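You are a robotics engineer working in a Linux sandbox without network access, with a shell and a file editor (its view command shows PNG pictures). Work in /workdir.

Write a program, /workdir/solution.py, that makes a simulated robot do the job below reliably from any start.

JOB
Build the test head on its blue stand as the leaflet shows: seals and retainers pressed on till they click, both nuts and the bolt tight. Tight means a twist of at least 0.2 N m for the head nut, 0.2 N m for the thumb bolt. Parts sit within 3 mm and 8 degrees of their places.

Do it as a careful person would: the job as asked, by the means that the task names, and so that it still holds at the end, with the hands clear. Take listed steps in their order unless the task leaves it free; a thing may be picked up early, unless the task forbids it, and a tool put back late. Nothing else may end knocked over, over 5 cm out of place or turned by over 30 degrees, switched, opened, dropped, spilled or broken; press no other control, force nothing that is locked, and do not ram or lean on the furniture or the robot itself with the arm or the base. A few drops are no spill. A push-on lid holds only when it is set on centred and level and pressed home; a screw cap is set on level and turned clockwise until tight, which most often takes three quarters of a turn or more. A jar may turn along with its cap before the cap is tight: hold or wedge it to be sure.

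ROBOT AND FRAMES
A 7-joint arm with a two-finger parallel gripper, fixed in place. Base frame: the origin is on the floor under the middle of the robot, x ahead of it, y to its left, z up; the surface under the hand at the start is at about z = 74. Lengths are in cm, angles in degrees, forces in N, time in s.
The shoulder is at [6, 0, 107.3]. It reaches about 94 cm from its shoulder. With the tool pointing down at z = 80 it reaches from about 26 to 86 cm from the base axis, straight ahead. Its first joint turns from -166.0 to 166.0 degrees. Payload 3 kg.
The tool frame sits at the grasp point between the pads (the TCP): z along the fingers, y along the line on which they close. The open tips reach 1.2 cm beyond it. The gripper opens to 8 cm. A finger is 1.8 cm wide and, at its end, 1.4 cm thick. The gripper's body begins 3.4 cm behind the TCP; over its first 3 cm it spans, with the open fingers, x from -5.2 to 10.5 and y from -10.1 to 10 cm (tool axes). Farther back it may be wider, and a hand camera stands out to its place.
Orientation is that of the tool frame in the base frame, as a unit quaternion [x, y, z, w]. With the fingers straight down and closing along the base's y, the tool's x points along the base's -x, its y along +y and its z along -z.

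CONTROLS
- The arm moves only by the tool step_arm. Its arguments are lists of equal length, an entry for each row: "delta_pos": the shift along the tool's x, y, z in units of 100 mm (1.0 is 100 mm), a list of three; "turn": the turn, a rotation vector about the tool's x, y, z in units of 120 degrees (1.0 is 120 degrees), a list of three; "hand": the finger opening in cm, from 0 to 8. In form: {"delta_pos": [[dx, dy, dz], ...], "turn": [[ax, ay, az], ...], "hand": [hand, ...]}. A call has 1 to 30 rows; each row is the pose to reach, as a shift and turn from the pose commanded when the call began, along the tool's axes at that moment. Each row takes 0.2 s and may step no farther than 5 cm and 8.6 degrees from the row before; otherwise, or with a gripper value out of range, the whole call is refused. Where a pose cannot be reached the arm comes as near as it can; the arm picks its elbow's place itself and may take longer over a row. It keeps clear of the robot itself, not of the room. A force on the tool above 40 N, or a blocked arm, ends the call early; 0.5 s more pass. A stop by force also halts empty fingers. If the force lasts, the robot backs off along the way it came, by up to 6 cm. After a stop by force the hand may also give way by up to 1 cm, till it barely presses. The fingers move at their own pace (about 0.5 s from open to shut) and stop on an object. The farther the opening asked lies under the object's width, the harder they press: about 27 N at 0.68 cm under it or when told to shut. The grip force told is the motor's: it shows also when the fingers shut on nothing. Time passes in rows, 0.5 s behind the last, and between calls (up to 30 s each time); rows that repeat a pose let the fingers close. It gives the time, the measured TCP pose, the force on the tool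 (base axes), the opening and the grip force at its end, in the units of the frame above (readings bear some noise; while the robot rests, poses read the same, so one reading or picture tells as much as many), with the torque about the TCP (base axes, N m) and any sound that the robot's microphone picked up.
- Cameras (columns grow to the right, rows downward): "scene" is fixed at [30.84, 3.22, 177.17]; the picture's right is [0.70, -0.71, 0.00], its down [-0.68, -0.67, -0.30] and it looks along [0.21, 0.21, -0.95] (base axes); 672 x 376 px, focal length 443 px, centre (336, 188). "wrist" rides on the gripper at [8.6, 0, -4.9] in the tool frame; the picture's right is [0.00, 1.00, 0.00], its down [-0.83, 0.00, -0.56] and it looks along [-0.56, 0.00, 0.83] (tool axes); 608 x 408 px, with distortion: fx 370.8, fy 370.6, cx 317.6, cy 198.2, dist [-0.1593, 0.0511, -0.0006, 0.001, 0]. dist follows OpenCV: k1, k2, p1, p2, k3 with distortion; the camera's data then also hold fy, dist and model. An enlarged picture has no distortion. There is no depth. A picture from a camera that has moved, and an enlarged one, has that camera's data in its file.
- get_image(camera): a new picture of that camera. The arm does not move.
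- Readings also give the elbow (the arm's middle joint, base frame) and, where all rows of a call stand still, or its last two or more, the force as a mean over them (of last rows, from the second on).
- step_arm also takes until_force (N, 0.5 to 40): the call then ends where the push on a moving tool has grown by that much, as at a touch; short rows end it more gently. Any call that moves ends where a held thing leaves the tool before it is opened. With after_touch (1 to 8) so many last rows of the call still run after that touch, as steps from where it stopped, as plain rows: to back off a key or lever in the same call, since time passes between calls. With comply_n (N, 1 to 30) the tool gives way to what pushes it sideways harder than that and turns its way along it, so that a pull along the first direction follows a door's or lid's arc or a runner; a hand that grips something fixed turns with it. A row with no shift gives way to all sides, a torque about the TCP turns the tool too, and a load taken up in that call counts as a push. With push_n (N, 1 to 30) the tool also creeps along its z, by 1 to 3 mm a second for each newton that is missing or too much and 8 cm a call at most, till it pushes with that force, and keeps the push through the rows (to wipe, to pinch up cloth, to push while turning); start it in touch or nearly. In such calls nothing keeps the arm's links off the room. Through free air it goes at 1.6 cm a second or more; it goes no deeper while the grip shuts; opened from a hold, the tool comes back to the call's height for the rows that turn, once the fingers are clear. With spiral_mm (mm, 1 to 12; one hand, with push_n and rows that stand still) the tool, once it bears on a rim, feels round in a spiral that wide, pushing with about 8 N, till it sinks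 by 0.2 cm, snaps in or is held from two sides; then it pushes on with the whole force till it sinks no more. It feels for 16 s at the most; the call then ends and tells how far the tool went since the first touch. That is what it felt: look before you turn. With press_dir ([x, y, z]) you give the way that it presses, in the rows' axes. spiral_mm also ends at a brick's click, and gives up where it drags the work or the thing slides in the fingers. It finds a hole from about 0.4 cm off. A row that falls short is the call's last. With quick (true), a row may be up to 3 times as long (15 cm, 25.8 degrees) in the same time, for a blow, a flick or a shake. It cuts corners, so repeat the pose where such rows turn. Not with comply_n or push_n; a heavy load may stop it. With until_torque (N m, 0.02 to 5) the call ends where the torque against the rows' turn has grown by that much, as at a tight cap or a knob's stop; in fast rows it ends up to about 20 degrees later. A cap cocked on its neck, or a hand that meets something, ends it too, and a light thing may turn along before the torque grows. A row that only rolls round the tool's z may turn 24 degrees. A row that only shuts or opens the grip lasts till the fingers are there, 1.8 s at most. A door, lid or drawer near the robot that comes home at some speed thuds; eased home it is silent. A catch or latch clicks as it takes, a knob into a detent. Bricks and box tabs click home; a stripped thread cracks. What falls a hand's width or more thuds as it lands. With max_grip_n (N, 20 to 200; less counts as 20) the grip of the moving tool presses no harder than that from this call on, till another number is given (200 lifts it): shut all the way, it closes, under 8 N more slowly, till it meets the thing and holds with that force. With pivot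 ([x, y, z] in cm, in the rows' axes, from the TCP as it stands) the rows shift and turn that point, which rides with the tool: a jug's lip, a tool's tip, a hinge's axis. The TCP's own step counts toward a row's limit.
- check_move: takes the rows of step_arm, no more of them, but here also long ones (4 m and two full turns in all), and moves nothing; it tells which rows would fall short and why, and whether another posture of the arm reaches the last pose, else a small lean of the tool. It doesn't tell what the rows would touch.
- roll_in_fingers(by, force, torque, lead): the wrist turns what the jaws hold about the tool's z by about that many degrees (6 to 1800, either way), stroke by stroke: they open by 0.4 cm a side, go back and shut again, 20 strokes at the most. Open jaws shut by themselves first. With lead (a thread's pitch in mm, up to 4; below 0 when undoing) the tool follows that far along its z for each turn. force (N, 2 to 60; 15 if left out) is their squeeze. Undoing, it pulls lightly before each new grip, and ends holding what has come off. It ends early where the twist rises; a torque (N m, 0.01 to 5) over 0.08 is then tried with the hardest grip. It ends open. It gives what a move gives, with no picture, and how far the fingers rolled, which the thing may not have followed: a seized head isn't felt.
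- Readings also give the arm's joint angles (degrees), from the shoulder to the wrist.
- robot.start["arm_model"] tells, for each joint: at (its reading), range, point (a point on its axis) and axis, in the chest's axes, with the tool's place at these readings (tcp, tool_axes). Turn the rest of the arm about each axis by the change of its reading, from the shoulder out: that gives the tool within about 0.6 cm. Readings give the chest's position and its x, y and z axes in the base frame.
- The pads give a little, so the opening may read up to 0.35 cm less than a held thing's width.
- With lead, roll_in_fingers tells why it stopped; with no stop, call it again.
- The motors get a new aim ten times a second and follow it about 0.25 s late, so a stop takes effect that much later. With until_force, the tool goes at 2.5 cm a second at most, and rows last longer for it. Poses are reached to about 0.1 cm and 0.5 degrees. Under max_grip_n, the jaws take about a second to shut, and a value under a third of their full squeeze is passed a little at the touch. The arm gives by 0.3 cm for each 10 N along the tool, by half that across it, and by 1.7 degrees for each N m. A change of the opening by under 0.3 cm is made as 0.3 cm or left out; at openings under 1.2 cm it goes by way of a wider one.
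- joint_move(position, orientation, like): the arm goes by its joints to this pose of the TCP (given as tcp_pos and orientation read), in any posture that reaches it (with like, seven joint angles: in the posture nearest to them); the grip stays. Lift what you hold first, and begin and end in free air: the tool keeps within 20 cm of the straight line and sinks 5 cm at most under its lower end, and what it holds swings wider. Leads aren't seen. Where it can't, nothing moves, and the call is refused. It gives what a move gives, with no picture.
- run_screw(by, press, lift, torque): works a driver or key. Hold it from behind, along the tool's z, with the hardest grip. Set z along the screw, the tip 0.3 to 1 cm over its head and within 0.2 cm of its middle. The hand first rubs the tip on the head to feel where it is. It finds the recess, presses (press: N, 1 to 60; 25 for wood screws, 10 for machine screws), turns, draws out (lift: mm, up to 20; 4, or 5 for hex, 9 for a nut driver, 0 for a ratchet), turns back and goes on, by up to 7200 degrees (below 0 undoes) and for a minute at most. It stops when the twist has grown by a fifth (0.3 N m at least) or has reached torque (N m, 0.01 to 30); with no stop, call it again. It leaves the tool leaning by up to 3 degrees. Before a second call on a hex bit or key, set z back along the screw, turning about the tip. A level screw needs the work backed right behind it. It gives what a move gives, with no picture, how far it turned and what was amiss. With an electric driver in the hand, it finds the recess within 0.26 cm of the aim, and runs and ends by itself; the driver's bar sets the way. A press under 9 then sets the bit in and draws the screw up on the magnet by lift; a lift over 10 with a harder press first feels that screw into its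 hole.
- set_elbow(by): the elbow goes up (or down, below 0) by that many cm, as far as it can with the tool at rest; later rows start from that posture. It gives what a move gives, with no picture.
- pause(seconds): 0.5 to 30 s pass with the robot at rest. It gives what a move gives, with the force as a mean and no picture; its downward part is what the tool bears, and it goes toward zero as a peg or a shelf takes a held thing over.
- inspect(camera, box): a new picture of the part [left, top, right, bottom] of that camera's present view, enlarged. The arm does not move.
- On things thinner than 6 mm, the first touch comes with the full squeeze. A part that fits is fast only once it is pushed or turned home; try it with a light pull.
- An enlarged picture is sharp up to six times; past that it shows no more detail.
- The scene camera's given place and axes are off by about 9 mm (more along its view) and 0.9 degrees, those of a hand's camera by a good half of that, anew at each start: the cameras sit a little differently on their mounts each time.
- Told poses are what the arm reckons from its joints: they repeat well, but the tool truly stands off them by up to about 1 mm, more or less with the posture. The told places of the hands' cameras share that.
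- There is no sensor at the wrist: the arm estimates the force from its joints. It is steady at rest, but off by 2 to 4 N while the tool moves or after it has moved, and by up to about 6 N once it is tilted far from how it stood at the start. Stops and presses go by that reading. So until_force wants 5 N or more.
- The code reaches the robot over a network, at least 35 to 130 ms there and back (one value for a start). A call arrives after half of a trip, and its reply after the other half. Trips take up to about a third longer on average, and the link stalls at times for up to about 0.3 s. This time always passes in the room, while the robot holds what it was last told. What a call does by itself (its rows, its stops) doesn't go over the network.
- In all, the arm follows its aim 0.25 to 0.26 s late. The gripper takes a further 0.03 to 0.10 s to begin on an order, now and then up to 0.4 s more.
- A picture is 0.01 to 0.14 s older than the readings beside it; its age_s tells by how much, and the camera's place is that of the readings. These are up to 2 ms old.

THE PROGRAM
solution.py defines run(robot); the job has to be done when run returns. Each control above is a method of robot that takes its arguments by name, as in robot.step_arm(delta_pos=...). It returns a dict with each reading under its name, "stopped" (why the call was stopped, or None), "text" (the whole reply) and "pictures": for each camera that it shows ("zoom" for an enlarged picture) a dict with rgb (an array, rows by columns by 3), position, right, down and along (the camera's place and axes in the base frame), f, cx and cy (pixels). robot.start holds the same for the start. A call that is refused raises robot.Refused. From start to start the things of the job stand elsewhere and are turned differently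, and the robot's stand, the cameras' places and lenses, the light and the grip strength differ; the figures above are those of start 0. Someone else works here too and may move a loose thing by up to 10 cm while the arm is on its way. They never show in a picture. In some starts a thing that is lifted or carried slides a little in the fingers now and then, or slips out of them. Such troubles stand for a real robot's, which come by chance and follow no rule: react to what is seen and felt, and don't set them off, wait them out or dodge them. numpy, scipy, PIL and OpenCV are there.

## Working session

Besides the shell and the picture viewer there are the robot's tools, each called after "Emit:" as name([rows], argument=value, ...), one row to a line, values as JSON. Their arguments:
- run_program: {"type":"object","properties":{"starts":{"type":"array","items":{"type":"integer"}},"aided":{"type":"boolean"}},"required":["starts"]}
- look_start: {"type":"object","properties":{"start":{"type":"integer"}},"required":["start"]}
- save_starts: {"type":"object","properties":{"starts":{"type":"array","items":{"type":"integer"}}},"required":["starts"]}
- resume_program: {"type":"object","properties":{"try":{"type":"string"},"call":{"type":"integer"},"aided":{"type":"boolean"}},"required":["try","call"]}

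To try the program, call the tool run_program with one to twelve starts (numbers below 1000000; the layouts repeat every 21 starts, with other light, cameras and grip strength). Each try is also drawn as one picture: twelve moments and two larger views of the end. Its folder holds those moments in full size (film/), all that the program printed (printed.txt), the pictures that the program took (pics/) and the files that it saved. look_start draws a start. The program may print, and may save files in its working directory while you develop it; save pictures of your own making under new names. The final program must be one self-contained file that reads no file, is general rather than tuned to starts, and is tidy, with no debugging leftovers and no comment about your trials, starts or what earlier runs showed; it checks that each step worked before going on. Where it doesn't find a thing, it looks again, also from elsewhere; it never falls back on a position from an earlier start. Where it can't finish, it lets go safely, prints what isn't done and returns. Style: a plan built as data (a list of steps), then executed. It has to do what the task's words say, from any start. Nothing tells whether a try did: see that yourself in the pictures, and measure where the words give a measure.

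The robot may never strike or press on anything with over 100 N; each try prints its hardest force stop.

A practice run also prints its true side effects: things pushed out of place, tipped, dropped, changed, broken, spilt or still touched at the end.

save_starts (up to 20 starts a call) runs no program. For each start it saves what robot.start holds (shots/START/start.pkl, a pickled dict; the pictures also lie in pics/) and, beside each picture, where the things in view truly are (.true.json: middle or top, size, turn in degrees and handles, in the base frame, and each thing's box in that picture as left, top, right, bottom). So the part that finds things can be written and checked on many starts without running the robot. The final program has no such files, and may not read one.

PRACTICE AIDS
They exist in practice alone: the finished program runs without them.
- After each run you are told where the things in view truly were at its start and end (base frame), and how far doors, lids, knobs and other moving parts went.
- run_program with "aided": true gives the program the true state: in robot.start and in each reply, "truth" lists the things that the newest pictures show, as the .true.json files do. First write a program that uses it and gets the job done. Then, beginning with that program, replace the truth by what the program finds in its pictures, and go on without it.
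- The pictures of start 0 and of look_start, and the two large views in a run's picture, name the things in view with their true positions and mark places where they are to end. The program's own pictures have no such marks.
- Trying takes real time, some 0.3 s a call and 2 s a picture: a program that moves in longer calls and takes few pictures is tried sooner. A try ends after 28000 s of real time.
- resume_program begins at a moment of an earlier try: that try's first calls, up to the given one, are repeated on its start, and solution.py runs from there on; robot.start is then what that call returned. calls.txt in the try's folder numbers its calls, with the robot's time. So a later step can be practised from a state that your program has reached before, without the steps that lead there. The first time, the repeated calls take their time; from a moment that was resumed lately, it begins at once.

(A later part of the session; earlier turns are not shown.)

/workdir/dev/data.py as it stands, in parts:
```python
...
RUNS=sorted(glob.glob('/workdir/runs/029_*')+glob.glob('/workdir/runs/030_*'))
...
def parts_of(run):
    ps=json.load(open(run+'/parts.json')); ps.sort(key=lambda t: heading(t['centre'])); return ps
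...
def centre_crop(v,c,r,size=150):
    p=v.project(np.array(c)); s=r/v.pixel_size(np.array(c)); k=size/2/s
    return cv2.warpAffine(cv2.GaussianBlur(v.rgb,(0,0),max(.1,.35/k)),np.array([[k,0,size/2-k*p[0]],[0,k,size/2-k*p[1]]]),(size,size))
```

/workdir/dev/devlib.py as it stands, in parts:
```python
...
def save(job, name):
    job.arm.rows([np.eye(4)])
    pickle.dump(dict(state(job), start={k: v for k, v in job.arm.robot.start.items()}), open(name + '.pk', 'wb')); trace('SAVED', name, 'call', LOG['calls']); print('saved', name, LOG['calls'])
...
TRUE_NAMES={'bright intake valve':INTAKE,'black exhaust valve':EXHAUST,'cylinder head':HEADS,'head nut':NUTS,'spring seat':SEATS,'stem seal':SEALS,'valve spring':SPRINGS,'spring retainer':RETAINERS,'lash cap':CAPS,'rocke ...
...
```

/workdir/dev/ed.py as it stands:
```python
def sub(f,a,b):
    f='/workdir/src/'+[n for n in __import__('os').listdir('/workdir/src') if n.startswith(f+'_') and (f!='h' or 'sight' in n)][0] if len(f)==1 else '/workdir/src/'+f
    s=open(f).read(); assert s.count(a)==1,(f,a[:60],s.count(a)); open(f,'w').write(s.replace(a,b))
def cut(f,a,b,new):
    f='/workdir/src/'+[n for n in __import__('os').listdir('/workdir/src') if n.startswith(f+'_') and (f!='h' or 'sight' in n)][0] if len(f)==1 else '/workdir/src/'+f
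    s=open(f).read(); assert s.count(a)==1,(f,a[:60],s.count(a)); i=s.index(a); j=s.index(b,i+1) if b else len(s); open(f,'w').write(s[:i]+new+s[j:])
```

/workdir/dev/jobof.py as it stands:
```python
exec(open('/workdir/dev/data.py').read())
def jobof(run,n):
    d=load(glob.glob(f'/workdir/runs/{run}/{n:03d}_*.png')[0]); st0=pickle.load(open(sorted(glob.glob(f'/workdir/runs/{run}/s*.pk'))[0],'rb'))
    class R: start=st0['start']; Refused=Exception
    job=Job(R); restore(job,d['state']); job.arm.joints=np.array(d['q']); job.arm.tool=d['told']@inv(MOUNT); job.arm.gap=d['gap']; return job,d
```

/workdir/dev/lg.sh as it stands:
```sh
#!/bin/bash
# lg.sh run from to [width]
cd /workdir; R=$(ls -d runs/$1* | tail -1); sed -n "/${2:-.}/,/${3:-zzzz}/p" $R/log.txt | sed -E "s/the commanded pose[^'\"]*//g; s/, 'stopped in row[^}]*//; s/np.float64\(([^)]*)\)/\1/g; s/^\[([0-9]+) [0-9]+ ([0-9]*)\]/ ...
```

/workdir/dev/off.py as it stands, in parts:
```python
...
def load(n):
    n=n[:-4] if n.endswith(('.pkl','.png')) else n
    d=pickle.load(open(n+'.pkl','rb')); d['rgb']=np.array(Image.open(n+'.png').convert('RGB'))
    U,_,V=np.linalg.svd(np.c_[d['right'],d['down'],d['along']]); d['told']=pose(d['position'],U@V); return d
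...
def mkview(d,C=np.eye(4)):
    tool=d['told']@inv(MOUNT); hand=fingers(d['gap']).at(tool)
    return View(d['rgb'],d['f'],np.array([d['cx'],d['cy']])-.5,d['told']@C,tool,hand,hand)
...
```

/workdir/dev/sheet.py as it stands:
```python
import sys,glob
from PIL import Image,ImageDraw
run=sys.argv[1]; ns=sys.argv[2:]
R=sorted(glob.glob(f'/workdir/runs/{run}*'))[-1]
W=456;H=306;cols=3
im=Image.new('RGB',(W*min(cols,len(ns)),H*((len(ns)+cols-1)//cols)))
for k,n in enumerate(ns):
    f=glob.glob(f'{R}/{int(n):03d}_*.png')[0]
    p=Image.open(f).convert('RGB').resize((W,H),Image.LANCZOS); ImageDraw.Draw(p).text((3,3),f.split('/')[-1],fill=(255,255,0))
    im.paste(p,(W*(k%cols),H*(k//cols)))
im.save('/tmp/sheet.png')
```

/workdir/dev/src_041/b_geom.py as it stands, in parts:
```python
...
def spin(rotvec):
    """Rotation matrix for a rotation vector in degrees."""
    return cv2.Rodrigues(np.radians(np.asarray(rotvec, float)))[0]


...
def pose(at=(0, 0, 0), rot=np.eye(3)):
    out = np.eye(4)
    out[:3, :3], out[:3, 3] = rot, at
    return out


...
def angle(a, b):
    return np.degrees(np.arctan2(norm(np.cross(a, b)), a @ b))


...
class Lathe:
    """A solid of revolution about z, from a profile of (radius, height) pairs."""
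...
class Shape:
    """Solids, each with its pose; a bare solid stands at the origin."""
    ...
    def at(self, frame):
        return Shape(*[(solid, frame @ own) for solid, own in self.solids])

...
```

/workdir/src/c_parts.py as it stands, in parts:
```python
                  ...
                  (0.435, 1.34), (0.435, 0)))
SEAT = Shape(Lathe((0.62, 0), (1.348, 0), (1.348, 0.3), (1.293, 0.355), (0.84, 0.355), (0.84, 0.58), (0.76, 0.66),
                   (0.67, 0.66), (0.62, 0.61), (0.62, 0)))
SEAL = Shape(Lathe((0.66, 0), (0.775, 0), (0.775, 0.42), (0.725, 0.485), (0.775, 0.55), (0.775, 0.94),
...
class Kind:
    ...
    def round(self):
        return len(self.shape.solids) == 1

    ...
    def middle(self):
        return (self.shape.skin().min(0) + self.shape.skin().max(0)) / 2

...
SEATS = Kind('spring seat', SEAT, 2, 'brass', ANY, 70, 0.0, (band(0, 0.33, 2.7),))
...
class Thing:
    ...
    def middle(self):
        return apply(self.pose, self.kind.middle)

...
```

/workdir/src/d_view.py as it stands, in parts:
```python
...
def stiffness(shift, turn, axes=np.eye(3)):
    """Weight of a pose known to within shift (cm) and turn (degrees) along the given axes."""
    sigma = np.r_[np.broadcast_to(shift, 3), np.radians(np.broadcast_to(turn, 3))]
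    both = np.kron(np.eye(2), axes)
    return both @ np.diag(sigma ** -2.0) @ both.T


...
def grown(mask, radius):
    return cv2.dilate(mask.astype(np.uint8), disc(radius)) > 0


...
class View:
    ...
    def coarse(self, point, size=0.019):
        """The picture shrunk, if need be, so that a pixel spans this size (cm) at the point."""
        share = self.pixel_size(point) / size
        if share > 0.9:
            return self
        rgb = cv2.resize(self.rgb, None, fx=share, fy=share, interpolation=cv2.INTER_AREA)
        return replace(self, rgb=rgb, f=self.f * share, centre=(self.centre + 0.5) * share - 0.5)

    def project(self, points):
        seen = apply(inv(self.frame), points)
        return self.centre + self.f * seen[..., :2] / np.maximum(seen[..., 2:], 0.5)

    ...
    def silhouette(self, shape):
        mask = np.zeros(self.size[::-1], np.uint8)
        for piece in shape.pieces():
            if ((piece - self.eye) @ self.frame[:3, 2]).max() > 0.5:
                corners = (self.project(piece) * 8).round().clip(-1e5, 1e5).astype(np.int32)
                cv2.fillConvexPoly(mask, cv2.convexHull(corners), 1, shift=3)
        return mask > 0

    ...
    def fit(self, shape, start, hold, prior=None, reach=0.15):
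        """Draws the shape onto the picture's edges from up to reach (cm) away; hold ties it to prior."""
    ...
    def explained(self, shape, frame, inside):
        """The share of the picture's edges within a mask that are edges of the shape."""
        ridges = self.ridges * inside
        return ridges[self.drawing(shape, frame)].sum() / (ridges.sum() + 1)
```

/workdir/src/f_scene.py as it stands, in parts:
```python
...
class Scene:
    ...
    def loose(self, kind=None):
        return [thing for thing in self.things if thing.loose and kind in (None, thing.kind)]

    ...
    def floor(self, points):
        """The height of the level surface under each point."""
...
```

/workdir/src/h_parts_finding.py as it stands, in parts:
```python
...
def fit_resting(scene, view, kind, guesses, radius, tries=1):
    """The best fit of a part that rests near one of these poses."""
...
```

```bash
cd /workdir; cat > /tmp/mv.py <<'EOF'
import glob,pickle,numpy as np,re,os
for run in sorted(glob.glob('/workdir/runs/03[6-9]_*')+glob.glob('/workdir/runs/04[01]_*')):
    if not os.path.exists(run+'/log.txt'): continue
    L=open(run+'/log.txt').read().split('\n')
    ms=[l for l in L if 'missed' in l]
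    print(run[-12:], len(L), '|'.join(re.sub(r'\s+',' ',m.replace('missed','')) for m in ms[:5])[:260])
EOF
python3 /tmp/mv.py
```

```text
/036_start28 21 
/037_start28 27 
/039_start11 323 [204 475 083] head nut [21.39 68.67 74.74]
/039_start21 530 [121 202 064] exhaust valve [42.99 30.1 75.36]|[281 739 101] thumb bolt [79.87 -1.29 72.7 ]|[383 917 128] stem seal [37.2 49.36 74.53]|[437 998 144] valve spring [83.36 1.16 76.4 ]|[445 1010 149] valve spring [83.39 1.17 76.41]
/039_start23 372 [67 122 046] thumb bolt [67.31 31.33 74.86]|[139 265 081] lash cap [ 80.46 -19.28 74.52]|[199 378 109] spring retainer [26.56 25.31 75.26]|[244 449 134] intake valve [60.83 26.85 76.6 ]
/039_start25 344 
/039_start26 347 [209 450 087] head nut [42.6 46. 74.75]|[211 454 088] exhaust valve [42.94 30.27 75.34]|[439 952 143] lash cap [77.85 7.16 75.31]
/039_start28 343 
/039_start37 335 
s/039_start9 339 
/040_start43 365 [242 567 096] head nut [24.85 77.23 74.74]
/040_start45 331 
/040_start48 348 [506 1033 156] lash cap [43.64 22.99 74.52]
/040_start50 375 [102 166 062] intake valve [35.94 48.86 77.36]|[214 337 109] head nut [26.6 60.63 74.75]
/040_start52 230 
/040_start54 344 
/040_start55 341 
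/040_start56 346 
/040_start57 384 [475 1046 147] lash cap [57.91 40.63 74.51]
/040_start59 330 [372 824 121] exhaust valve [50.03 10.16 76.88]
/040_start60 333 
/040_start61 378 
/041_start64 287 [84 160 050] exhaust valve [59.51 58.37 75.35]
/041_start66 264 [118 207 077] intake valve [57.85 8.4 75.68]|[230 424 168] spring retainer [59.08 8.81 78.88]|[235 437 170] intake valve [60.29 7.05 75.83]|[384 711 275] intake valve [58.57 9.46 75.81]|[396 731 285] intake valve [58.09 7.95 75.82]
/041_start71 291 
/041_start76 665 
/041_start80 343 [114 188 067] stem seal [60.05 43.75 74.53]
/041_start81 897 [113 180 066] exhaust valve [30.3 50.17 70.34]
```

```bash
cd /workdir; cat > /tmp/mv.py <<'EOF'
exec(open('/workdir/dev/data.py').read())
rng=np.random.default_rng(0); out=[]
for run in RUNS:
    for t in parts_of(run):
        c=np.array(t['centre']); a=rng.uniform(0,2*np.pi,2000); d=rng.uniform(4,10,2000)
        p=c+np.c_[d*np.cos(a),d*np.sin(a),0*a]; out.append(norm(p-(6,0,107.3),axis=1))
o=np.array(out); print(o.shape,[(l,round((o>l).mean()*100,1)) for l in (94,94.8,96,98.5,100)])
# teleports seen in the aided runs
for run in sorted(glob.glob('/workdir/runs/039_*')+glob.glob('/workdir/runs/040_*')):
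    seen={}; first={}; msgs=[]
    for f in sorted(glob.glob(run+'/[0-9]*.pkl')):
        d=pickle.load(open(f,'rb'))
        for t in d['truth'] or []:
            if t['name'] in TRUE_NAMES and 'centre' in t:
                key=(t['name'],t.get('turned',t.get('turn',t.get('yaw'))),t['tilt'],round(t['centre'][2],1))
                c=np.array(t['centre'])
                if key in seen and 1.5<norm(c-seen[key])<11 and c[2]<79 and key not in first: first[key]=1; msgs.append('%s %s %.1f r%.0f>%.0f @%s'%(t['name'],key[1],norm(c-seen[key]),norm(seen[key][:2]),norm(c[:2]),os.path.basename(f)[:-4]))
                seen[key]=c
    print(run[-7:],msgs)
print(t)
EOF
OMP_NUM_THREADS=1 python3 /tmp/mv.py | cut -c1-330
```

```text
(260, 2000) [(94, np.float64(2.0)), (94.8, np.float64(1.6)), (96, np.float64(1.1)), (98.5, np.float64(0.3)), (100, np.float64(0.1))]
start11 ['spring seat -45.0 6.0 r59>64 @000_prepare', 'head nut 99.0 6.5 r72>73 @084_put_exhaust_nut']
start21 ['spring seat -49.0 6.0 r60>65 @000_prepare']
start23 ['spring seat -45.0 6.0 r63>68 @000_prepare']
start25 ['spring seat -46.0 6.0 r56>61 @000_prepare']
start26 ['spring seat -45.0 5.9 r60>65 @000_prepare']
start28 ['spring seat -45.0 6.0 r58>64 @000_prepare']
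start37 ['spring seat -45.0 5.9 r59>64 @000_prepare']
_start9 ['spring seat -45.0 5.9 r44>50 @000_prepare']
start43 ['spring seat -45.0 6.0 r64>69 @000_prepare']
start45 ['spring seat -90.0 6.0 r52>58 @000_prepare']
start48 ['spring seat -45.0 5.9 r60>65 @000_prepare']
start50 ['spring seat -45.0 5.9 r52>58 @000_prepare', 'head nut -99.0 6.3 r66>63 @110_put_intake_nut']
start52 ['spring seat -45.0 5.9 r52>58 @000_prepare']
start54 ['spring seat -45.0 5.9 r55>61 @000_prepare']
start55 ['spring seat -45.0 5.9 r52>58 @000_prepare']
start56 ['spring seat -38.0 6.0 r47>53 @000_prepare']
start57 ['spring seat -47.0 6.0 r57>62 @000_prepare']
start59 ['spring seat -45.0 5.9 r61>67 @000_prepare']
start60 ['spring seat -45.0 5.9 r55>61 @000_prepare']
start61 ['spring seat -45.0 5.9 r61>67 @000_prepare']
{'name': 'head nut', 'centre': [56.3, 32.8, 80.3], 'size': [2.6, 2.5, 1.5], 'yaw': -93.0, 'tilt': 0, 'foot_top_z': [79.6, 81.1]}
```

```bash
cd /workdir; dev/lg.sh 041_start66 "DROP" zzz 150 | grep -v '>>' | sed -n 1,60p
```

```text
78 049 DROP intake valve row 11 [-2.1 -.88 17.16]
79 049 TROUBLE it slipped in the fingers
81 049 ===== put intake valve 1
83 050 drift .70 [.01 -.03 -.02]
83 050 on axis intake valve .10 .15 [-. -.02 .02] lean .7 | err [-4.25 -4.23 3.7] t101
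85 051 drift .69 [-. .03 -.01]
85 051 on axis intake valve .26 .36 [.06 .01 .14] lean 1.0 | err [-4.11 -4.21 3.83] t101
88 052 drift .74 [-.02 -. -.01]
88 052 on axis intake valve .23 .29 [-.04 -.1 .31] lean .5 | err [-4.32 -4.08 4.] t101
92 055 tell [64.76 9.35] retainer .28/87 cap .37/85 valve .29/73 valve .43/104 bolt .31/88 seat .20/92
95 057 hidden intake valve
97 059 tell [63.44 8.25] retainer .46/95 cap .31/180 valve .16/86 bolt .32/85 seat .18/62
99 061 tell [66.45 9.11] retainer .18/65 cap .30/180 valve .13/95 valve .24/95 bolt .30/78 seat .19/118
99 061 blocker None
102 063 hidden intake valve
104 065 tell [63.44 8.25] retainer .28/85 cap .41/118 valve .22/98 bolt .32/75 seat .22/69
106 067 tell [64.33 10.72] retainer .19/70 cap .35/115 valve .13/77 valve .33/85 bolt .32/80 seat .17/65
109 069 hidden intake valve
111 071 tell [63.07 8.27] retainer .34/70 cap .33/153 valve .27/81 bolt .29/83 seat .16/87
113 073 tell [66.1 10.07] retainer .15/58 cap .34/66 valve .15/82 valve .35/95 bolt .24/82 seat .17/97
116 075 measure intake valve .27 [-.97 -.78 -.4] lean 105 | err [-3.35 2.2 -2.42] t101
118 077 tell [61.91 8.38] retainer .62/92 cap .41/180 valve .32/98 bolt .34/76 seat .25/88
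118 077 missed intake valve [57.85 8.4 75.68]
122 080 tell [64.76 9.02] retainer .18/143 cap .31/43 valve .21/108 valve .48/99 bolt .34/180 seat .17/95
125 082 measure intake valve .30 [-.5 .03 -2.16] lean 82 | err [-2.9 1.73 -2.45] t101
127 084 tell [62.44 8.34] retainer .31/71 cap .34/92 valve .17/110 bolt .33/79 seat .14/123
129 086 tell [66.13 8.87] retainer .35/63 cap .28/180 valve .15/99 valve .26/86 bolt .27/69 seat .18/117
129 086 blocker None
131 087 board .62 .71 [.15 -.58 -.22]
132 088 hidden intake valve
134 090 tell [62.44 8.34] retainer .37/61 cap .38/93 valve .45/102 bolt .38/77 seat .28/113
136 092 tell [65. 7.13] retainer .25/118 cap .32/42 valve .32/113 valve .55/111 bolt .32/78 seat .18/58
138 093 board .64 .72 [.15 -.73 -.24]
139 094 hidden intake valve
141 096 tell [65.13 7.1] retainer .24/120 cap .37/41 valve .27/104 valve .47/102 bolt .31/88 seat .20/58
143 097 board .59 .76 [.13 -.39 -.2]
144 098 hidden intake valve
146 100 tell [63.32 8.65] retainer .30/54 cap .36/180 valve .36/93 bolt .34/99 seat .23/69
148 102 tell [65.77 7.32] retainer .25/54 cap .34/46 valve .17/75 valve .26/89 bolt .20/83 seat .17/126
148 102 blocker None
151 104 hidden intake valve
153 106 tell [63.32 8.65] retainer .40/111 cap .37/32 valve .22/85 bolt .26/79 seat .16/93
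155 108 tell [65.95 9.91] retainer .29/85 cap .33/95 valve .14/116 valve .27/100 bolt .30/84 seat .15/88
155 108 blocker None
158 110 hidden intake valve
160 112 tell [63.32 8.65] retainer .31/95 cap .44/91 valve .31/78 bolt .38/84 seat .21/86
160 112 blocker None
160 112 TROUBLE no intake valve could be taken
162 112 ===== put intake valve 2
165 114 hidden intake valve
167 116 tell [63.32 8.65] retainer .47/123 cap .43/56 valve .22/116 bolt .46/92 seat .29/88
168 117 tell [45.82 24.98] seat .00/0 nut .00/0
168 117 blocker None
173 120 tell [64.75 8.89] retainer .22/49 cap .33/75 valve .23/104 valve .37/98 bolt .31/180 seat .18/93
176 122 hidden intake valve
178 124 tell [63.38 8.79] retainer .34/86 cap .34/118 valve .24/124 bolt .26/94 seat .20/118
180 126 tell [66.44 9.17] retainer .18/113 cap .33/180 valve .14/99 valve .27/91 bolt .27/83 seat .20/118
180 126 blocker None
182 127 board .54 .73 [-.01 -.21 -.22]
183 128 hidden intake valve
```

```bash
cd /workdir; python3 dev/sheet.py 041_start66 54 55 80; cp /tmp/sheet.png /tmp/s1.png; dev/lg.sh 041_start80 "DROP exhaust" zzz 140 | grep -v '>>' | sed -n 1,22p;  dev/lg.sh 041_start81 "DROP spring seat" zzz 140 | grep -v '>>' | sed -n 1,30p
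```

```text
100 062 DROP exhaust valve row 12 [2.1 -.91 24.18]
101 062 TROUBLE it slipped in the fingers
105 063 drift .63 [-.01 .05 -.07]
105 063 on axis intake valve .71 .57 [-. -.07 .23] lean .7 | err [-.15 -.01 .15] t0
105 063 ===== put exhaust valve 1
107 064 drift .62 [-.03 .02 -.02]
107 064 on axis exhaust valve .16 .13 [-.02 -.08 .41] lean .7 | err [-8.13 -3.74 7.29] t97
110 065 drift .72 [-.04 .01 -.02]
110 065 on axis exhaust valve .04 .07 [. -. .11] lean 1.1 | err [-7.94 -3.72 6.99] t97
112 066 drift .65 [. .01 .]
112 066 on axis exhaust valve .08 .11 [.05 -.06 .36] lean .9 | err [-8.02 -3.89 7.26] t97
114 067 missed stem seal [60.05 43.75 74.53]
115 068 tell [68.67 47.99] seal .73/0
117 070 tell [58.45 42.66] retainer .25/89 cap .23/78 valve .60/97 bolt .31/87 seat .13/93
120 072 measure exhaust valve .34 [.02 .1 -.02] lean 94 | err [-.18 -.08 .16] t97
122 074 tell [58.13 42.65] retainer .28/92 cap .25/90 bolt .29/94 seat .15/88
122 074 blocker None
125 076 measure exhaust valve .50 [.02 -.07 .16] lean 95 | err [-.05 -.08 .2] t97
127 078 tell [58.16 42.58] retainer .34/88 cap .22/86 bolt .41/87 seat .15/37
127 078 blocker None
131 079 board .45 .71 [.1 -.34 -.42]
132 080 measure exhaust valve .48 [. .01 -.18] lean 97 | err [-.05 -.06 -.12] t97
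357 131 DROP spring seat row 5 [11.69 -1.62 16.66]
358 131 TROUBLE it slipped in the fingers
360 131 ===== put exhaust spring seat 1
362 132 drift .63 [.04 -.01 -.06]
362 132 on axis spring seat .05 .16 [-.05 .02 -.1] lean 2.4 | err [3.01 -2.83 -.14] t0
364 133 drift .61 [-.02 -.04 -.04]
364 133 on axis spring seat .21 .31 [-.02 -.08 4.93] lean 1.5 | err [2.88 -2.96 4.91] t0
366 134 drift .56 [-.02 -.08 -.07]
366 134 on axis spring seat .06 .14 [.18 -.01 1.14] lean 3.1 | err [3.08 -3.11 1.09] t0
370 136 tell [49.25 39.56] seat .41/180
372 137 board .44 .74 [-.1 -.1 -.21]
373 138 measure spring seat .49 [.51 -.01 -.67] lean 0 | err [.82 -.1 -3.16] t0
373 138 blocker valve spring
375 139 board .60 .78 [.11 .02 -.21]
376 140 measure valve spring .46 [-.05 -.04 -.01] lean 1 | err [.08 -.04 .01] t0
377 141 tell [51.24 39.75] seat .43/20
379 142 measure valve spring .38 [-.01 -.01 .04] lean 1 | err [.07 -.05 .04] t0
381 142 at grasp [.02 .04 .] [.3 1.4 1.6] tilt 42 42
382 142 gripped valve spring 2.34 [.4 1.4 1.6]
387 142 set down valve spring [20.98 55.97 75.61] lean 0 [-.8 2.2 .6]
392 143 board .47 .73 [-.07 .05 -.17]
393 144 measure spring seat .57 [.11 1.98 .19] lean 180 
395 146 tell [67. 61.33] retainer .13/63 cap .24/88 bolt .17/86 seat .12/66
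397 147 measure spring seat .59 [-.01 -.06 -.65] lean 0 
399 147 at grasp [.05 .08 -.04] [1. 1.2 .5] tilt 42 42
400 147 gripped spring seat 2.56 [1.6 .4 .5]
405 147 set down spring seat [37.99 32.06 74.34] lean 1 [1.7 1.1 1.1]
410 148 board .57 .86 [-.01 -.08 -.11]
411 149 measure spring seat .60 [.15 .11 .03] lean 0 | err [.14 .07 .06] t180
413 151 tell [49.53 62.25] retainer .25/90 cap .16/20 bolt .26/90 seat .10/92
```

View /tmp/sheet.png

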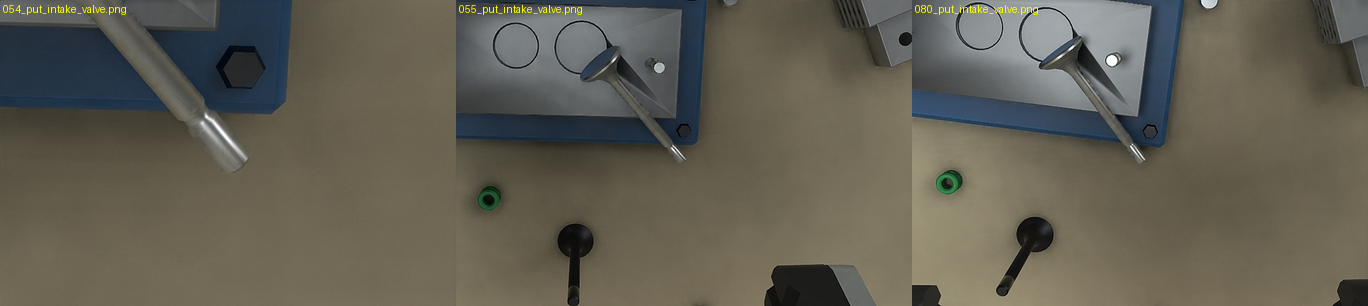

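```bash
cd /workdir; dev/lg.sh 041_start81 "DROP spring seat" zzz 130 | grep -v '>>\|tell\|board' | sed -n 24,75p
```

```text
418 153 measure spring seat .55 [.03 -. -.61] lean 0 | err [.03 -.02 .06] t180
421 154 measure spring seat .56 [-.01 .01 .6] lean 180 | err [.02 -.01 .] t180
424 155 measure spring seat .56 [.02 -.01 -.6] lean 0 | err [.03 -.02 .06] t180
427 156 measure spring seat .56 [-.04 . .59] lean 180 | err [-. -.02 -.01] t180
427 156 blocker lash cap
430 158 measure lash cap .75 [.01 -.02 .] lean 0 | err [.04 -.04 .04] t0
432 159 measure lash cap .69 [-. -.01 -.01] lean 0 | err [.04 -.05 .02] t0
434 159 at grasp [.01 -.01 -.01] [.8 1.2 .2] tilt 6 6
435 159 gripped lash cap 1.19 [.9 1.2 .2]
440 159 set down lash cap [20.98 65.01 74.52] lean 0 [.2 1.4 1.4]
446 161 measure spring seat .62 [.02 -.01 .04] lean 180 | err [.01 -.02 .03] t180
448 162 measure spring seat .55 [-.01 -.02 -.63] lean 0 | err [-. -.04 .06] t180
452 163 measure spring seat .54 [. .02 .6] lean 180 | err [. -.02 .] t180
456 164 measure spring seat .55 [.03 -.01 -.6] lean 0 | err [.03 -.03 .06] t180
459 165 measure spring seat .53 [-.03 .01 .6] lean 180 | err [. -.02 .] t180
459 165 blocker stem seal
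463 167 measure stem seal .85 [-.01 -.09 .01] lean 0 | err [.03 -.07 .04] t0
465 168 measure stem seal .69 [. -.02 -.] lean 0 | err [.03 -.09 .04] t0
467 168 at grasp [.1 -.02 .05] [1.4 2.9 .9] tilt 12 12
468 168 gripped stem seal 1.44 [.9 3.1 .8]
473 168 set down stem seal [31.05 37.97 74.53] lean 1 [.1 1.2 2.6]
479 170 measure spring seat .61 [. .02 .02] lean 180 | err [.01 -.01 .02] t180
481 171 measure spring seat .55 [.02 -.04 .05] lean 180 | err [.03 -.05 .07] t180
483 171 at grasp [.03 -.01 -.05] [.7 -2.2 1.1] tilt 48 -30
484 171 gripped spring seat 2.56 [2. -1.3 1.]
490 171 set down spring seat [38.91 26.98 75.31] lean 101 [.7 .5 1.9]
496 173 measure spring seat .62 [-1.43 1.36 -.71] lean 180 | err [.06 -.02 .04] t180
498 174 measure spring seat .62 [-.02 -.02 -.02] lean 180 | err [.04 -.04 .01] t180
500 174 at grasp [-.07 .01 .04] [-1.3 3.6 -1.6] tilt 48 -30
501 174 gripped spring seat 2.56 [-1.6 2.7 -1.1]
506 174 set down spring seat [38.95 26.95 75.27] lean 102 [1.2 2. 2.9]
512 176 measure spring seat .61 [-.98 1.38 -.68] lean 180 
514 177 measure spring seat .63 [-.05 .01 -.62] lean 0 
516 178 measure spring seat .54 [.03 .02 .6] lean 180 
519 179 measure spring seat .56 [.04 -.02 -.6] lean 0 
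521 180 measure spring seat .54 [-.04 .01 .59] lean 180 
521 180 blocker stem seal
524 182 measure stem seal .86 [.03 -.06 .01] lean 0 
526 183 measure stem seal .73 [. -.01 .02] lean 0 
528 183 at grasp [.01 -.02 .01] [-.7 1.7 2.] tilt 12 12
529 183 gripped stem seal 1.45 [-.7 1.7 2.]
534 183 set down stem seal [32.98 36.03 74.58] lean 0 [-.1 1.6 2.3]
540 185 measure spring seat .62 [.03 -.03 .04] lean 180 
542 186 measure spring seat .57 [-.01 -. -.63] lean 0 
544 187 measure spring seat .53 [-. .03 .59] lean 180 
546 188 measure spring seat .60 [-.02 -.01 .03] lean 180 
548 189 measure spring seat .54 [.06 -.03 -.62] lean 0 
548 189 blocker stem seal
553 191 measure stem seal .86 [.05 -.06 .01] lean 0 
555 192 measure stem seal .69 [.02 .03 .] lean 0 
557 192 at grasp [-.04 -.05 -.03] [.2 1.1 1.9] tilt 12 12
558 192 gripped stem seal 1.48 [.1 1.2 2.5]
```

```bash
cd /workdir; cat > /tmp/v.py <<'EOF'
exec(open('/workdir/dev/jobof.py').read())
ims=[]
def crop(run,n,c=None):
    job,d=jobof(run,n); v=mkview(d,d['state']['C']); sc=job.scene
    p=min(sc.loose(SEATS),key=lambda p:norm(v.project(p.middle)-v.size/2)); v=v.coarse(p.middle); v.screen=v.hand
    out=[]
    for lean in (0,180):
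        fl=sc.floor(p.middle[None])[0]
        g=pose((*p.middle[:2],fl+(0.66 if lean else 0)),spin(X*lean)); f=fit_resting(sc,v,SEATS,[g],0.9); r=v.fit(SEAT,f.pose,stiffness(.01,.1),reach=.05)
        out.append('%d: %.2f edge %.2f expl %.2f'%(lean,f.score,r.score,v.explained(SEAT,f.pose,grown(v.silhouette(SEAT.at(f.pose)),4))))
    print(run,n,'elev %.0f'%(90-angle(v.eye-p.middle,Z)),out); ims.append(centre_crop(v,p.middle,2,230))
for n in (153,154,161,171,173,177): crop('041_start81',n)
for run in ('040_start43','040_start45','040_start48'):
    L=[l for l in open('/workdir/runs/%s/log.txt'%run) if 'measure spring seat' in l][:2]
    for l in L: crop(run,int(l.split()[2][:3]))
Image.fromarray(np.vstack([np.hstack(ims[:6]),np.hstack(ims[6:12])])).save('/tmp/a.png')
EOF
OMP_NUM_THREADS=1 python3 /tmp/v.py
```

```text
041_start81 153 elev 83 ['0: 0.57 edge 0.40 expl 0.86', '180: 0.51 edge 0.60 expl 0.48']
041_start81 154 elev 51 ['0: 0.49 edge 0.36 expl 0.79', '180: 0.56 edge 0.65 expl 0.54']
041_start81 161 elev 62 ['0: 0.58 edge 0.47 expl 0.81', '180: 0.61 edge 0.74 expl 0.56']
041_start81 171 elev 83 ['0: 0.56 edge 0.41 expl 0.85', '180: 0.55 edge 0.68 expl 0.46']
041_start81 173 elev 63 ['0: 0.22 edge 0.16 expl 0.48', '180: 0.18 edge 0.21 expl 0.25']
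041_start81 177 elev 83 ['0: 0.63 edge 0.49 expl 0.89', '180: 0.60 edge 0.76 expl 0.50']
040_start43 115 elev 62 ['0: 0.76 edge 0.73 expl 0.83', '180: 0.51 edge 0.67 expl 0.40']
040_start43 119 elev 51 ['0: 0.68 edge 0.67 expl 0.72', '180: 0.46 edge 0.57 expl 0.39']
040_start45 94 elev 62 ['0: 0.78 edge 0.75 expl 0.85', '180: 0.50 edge 0.64 expl 0.41']
040_start45 95 elev 51 ['0: 0.71 edge 0.69 expl 0.75', '180: 0.42 edge 0.49 expl 0.38']
040_start48 94 elev 63 ['0: 0.78 edge 0.75 expl 0.87', '180: 0.51 edge 0.66 expl 0.42']
040_start48 95 elev 51 ['0: 0.70 edge 0.68 expl 0.76', '180: 0.44 edge 0.50 expl 0.41']
```

View /tmp/a.png

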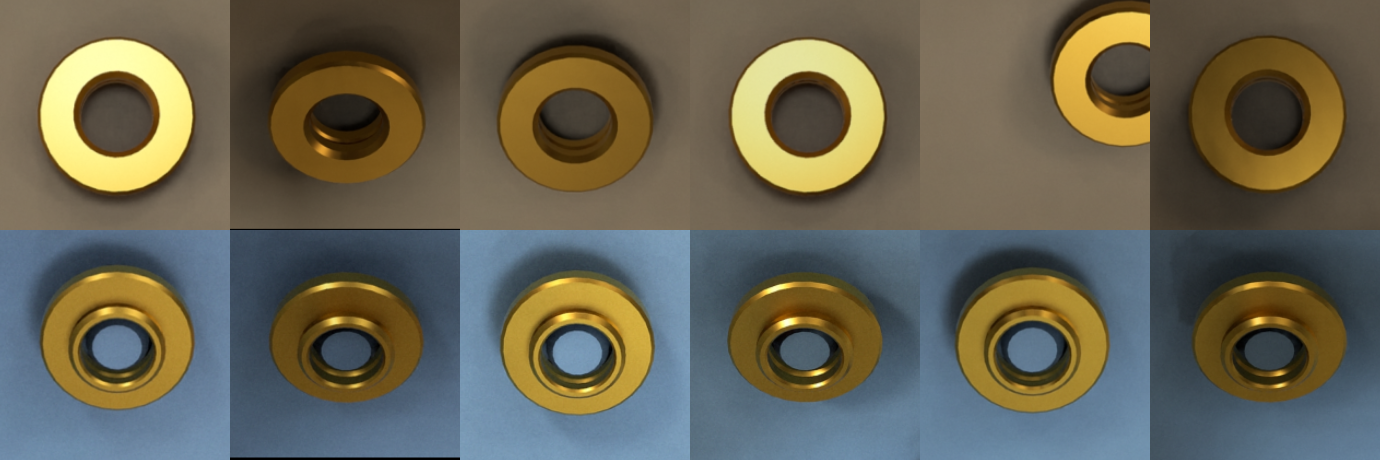

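```bash
cd /workdir; python3 - <<'EOF'
exec(open('/workdir/dev/ed.py').read())
sub('c', """SEAT = Shape(Lathe((0.62, 0), (1.348, 0), (1.348, 0.3), (1.293, 0.355), (0.84, 0.355), (0.84, 0.58), (0.76, 0.66),
                   (0.67, 0.66), (0.62, 0.61), (0.62, 0)))""", """SEAT = Shape(Lathe((0.74, 0), (1.348, 0), (1.348, 0.3), (1.293, 0.355), (0.84, 0.355), (0.84, 0.58), (0.76, 0.66),
                   (0.67, 0.66), (0.62, 0.61), (0.62, 0.12), (0.74, 0)))""")
EOF
OMP_NUM_THREADS=1 python3 /tmp/v.py | head -8
cat > /tmp/u.py <<'EOF'
exec(open('/workdir/dev/jobof.py').read())
best={}
for f in sorted(glob.glob('/workdir/runs/0[34]*/[0-9]*.pkl')+glob.glob('/workdir/runs/029*/[0-9]*.pkl')):
    d=pickle.load(open(f,'rb'))
    if 'state' not in d: continue
    for t in d.get('truth') or []:
        if t['name'] in TRUE_NAMES and 'centre' in t and t['tilt']>60 and TRUE_NAMES[t['name']].size<3 and t['name']!='spring seat':
            c=np.array(t['centre']); p=(c-d['position']); z=p@d['along']; u=np.array([p@d['right'],p@d['down']])/z*d['f']
            if abs(u[0]+d['cx']-304)<200 and abs(u[1]+d['cy']-204)<130 and d['f']/z>35:
                best.setdefault((t['name'],t['tilt']>150,os.path.dirname(f)[-11:]),[]).append((d['f']/z,f,t))
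ims=[]
for k,v in sorted(best.items()):
    _,f,t=sorted(v,key=lambda e:e[0])[-1]; d=load(f[:-4]+'.png'); vw=mkview(d,d['state']['C']); print(k,len(v),t['tilt'],f[-40:])
    ims.append(centre_crop(vw,t['centre'],1.8,200))
ims+=[ims[0]*0]*(-len(ims)%7)
Image.fromarray(np.vstack([np.hstack(ims[i:i+7]) for i in range(0,len(ims),7)])).save('/tmp/a.png')
EOF
OMP_NUM_THREADS=1 python3 /tmp/u.py
```

```text
041_start81 153 elev 83 ['0: 0.54 edge 0.38 expl 0.88', '180: 0.65 edge 0.71 expl 0.63']
041_start81 154 elev 51 ['0: 0.49 edge 0.37 expl 0.78', '180: 0.60 edge 0.60 expl 0.67']
041_start81 161 elev 62 ['0: 0.58 edge 0.48 expl 0.80', '180: 0.71 edge 0.77 expl 0.71']
041_start81 171 elev 83 ['0: 0.52 edge 0.37 expl 0.86', '180: 0.65 edge 0.69 expl 0.64']
041_start81 173 elev 63 ['0: 0.23 edge 0.19 expl 0.48', '180: 0.19 edge 0.19 expl 0.31']
041_start81 177 elev 83 ['0: 0.60 edge 0.46 expl 0.87', '180: 0.71 edge 0.81 expl 0.66']
040_start43 115 elev 62 ['0: 0.78 edge 0.76 expl 0.83', '180: 0.54 edge 0.58 expl 0.52']
040_start43 119 elev 51 ['0: 0.70 edge 0.70 expl 0.73', '180: 0.47 edge 0.52 expl 0.45']
('head nut', False, '041_start64') 9 90 runs/041_start64/101_put_exhaust_nut.pkl
('head nut', False, '041_start71') 3 90 runs/041_start71/133_put_exhaust_nut.pkl
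('head nut', True, '041_start71') 4 180 runs/041_start71/126_put_exhaust_nut.pkl
('lash cap', False, '030_start25') 2 90 workdir/runs/030_start25/050_hover03.pkl
('lash cap', False, '039_start25') 3 90 039_start25/149_put_exhaust_lash_cap.pkl
('lash cap', False, '040_start57') 2 90 /040_start57/156_put_intake_lash_cap.pkl
('lash cap', True, '030_start36') 2 180 workdir/runs/030_start36/041_hover00.pkl
('lash cap', True, '040_start57') 3 180 /040_start57/150_put_intake_lash_cap.pkl
('stem seal', False, '/031_start9') 2 90 031_start9/262_put_exhaust_stem_seal.pkl
('stem seal', False, '030_start31') 2 90 workdir/runs/030_start31/047_hover02.pkl
('stem seal', False, '039_start21') 2 90 39_start21/125_put_exhaust_stem_seal.pkl
('stem seal', False, '040_start52') 1 90 workdir/runs/040_start52/015_prepare.pkl
('stem seal', False, '040_start54') 2 90 40_start54/126_put_exhaust_stem_seal.pkl
('stem seal', False, '040_start55') 2 90 40_start55/116_put_exhaust_stem_seal.pkl
('stem seal', False, '041_start76') 2 90 41_start76/160_put_exhaust_stem_seal.pkl
('stem seal', True, '/031_start9') 3 180 031_start9/259_put_exhaust_stem_seal.pkl
('stem seal', True, '029_start21') 2 180 workdir/runs/029_start21/047_hover02.pkl
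('stem seal', True, '030_start33') 2 180 workdir/runs/030_start33/050_hover03.pkl
('stem seal', True, '030_start34') 2 180 workdir/runs/030_start34/047_hover02.pkl
('stem seal', True, '039_start21') 3 180 39_start21/122_put_exhaust_stem_seal.pkl
('stem seal', True, '040_start54') 5 180 40_start54/120_put_exhaust_stem_seal.pkl
('stem seal', True, '040_start55') 4 180 40_start55/113_put_exhaust_stem_seal.pkl
('stem seal', True, '041_start76') 3 180 41_start76/157_put_exhaust_stem_seal.pkl
```

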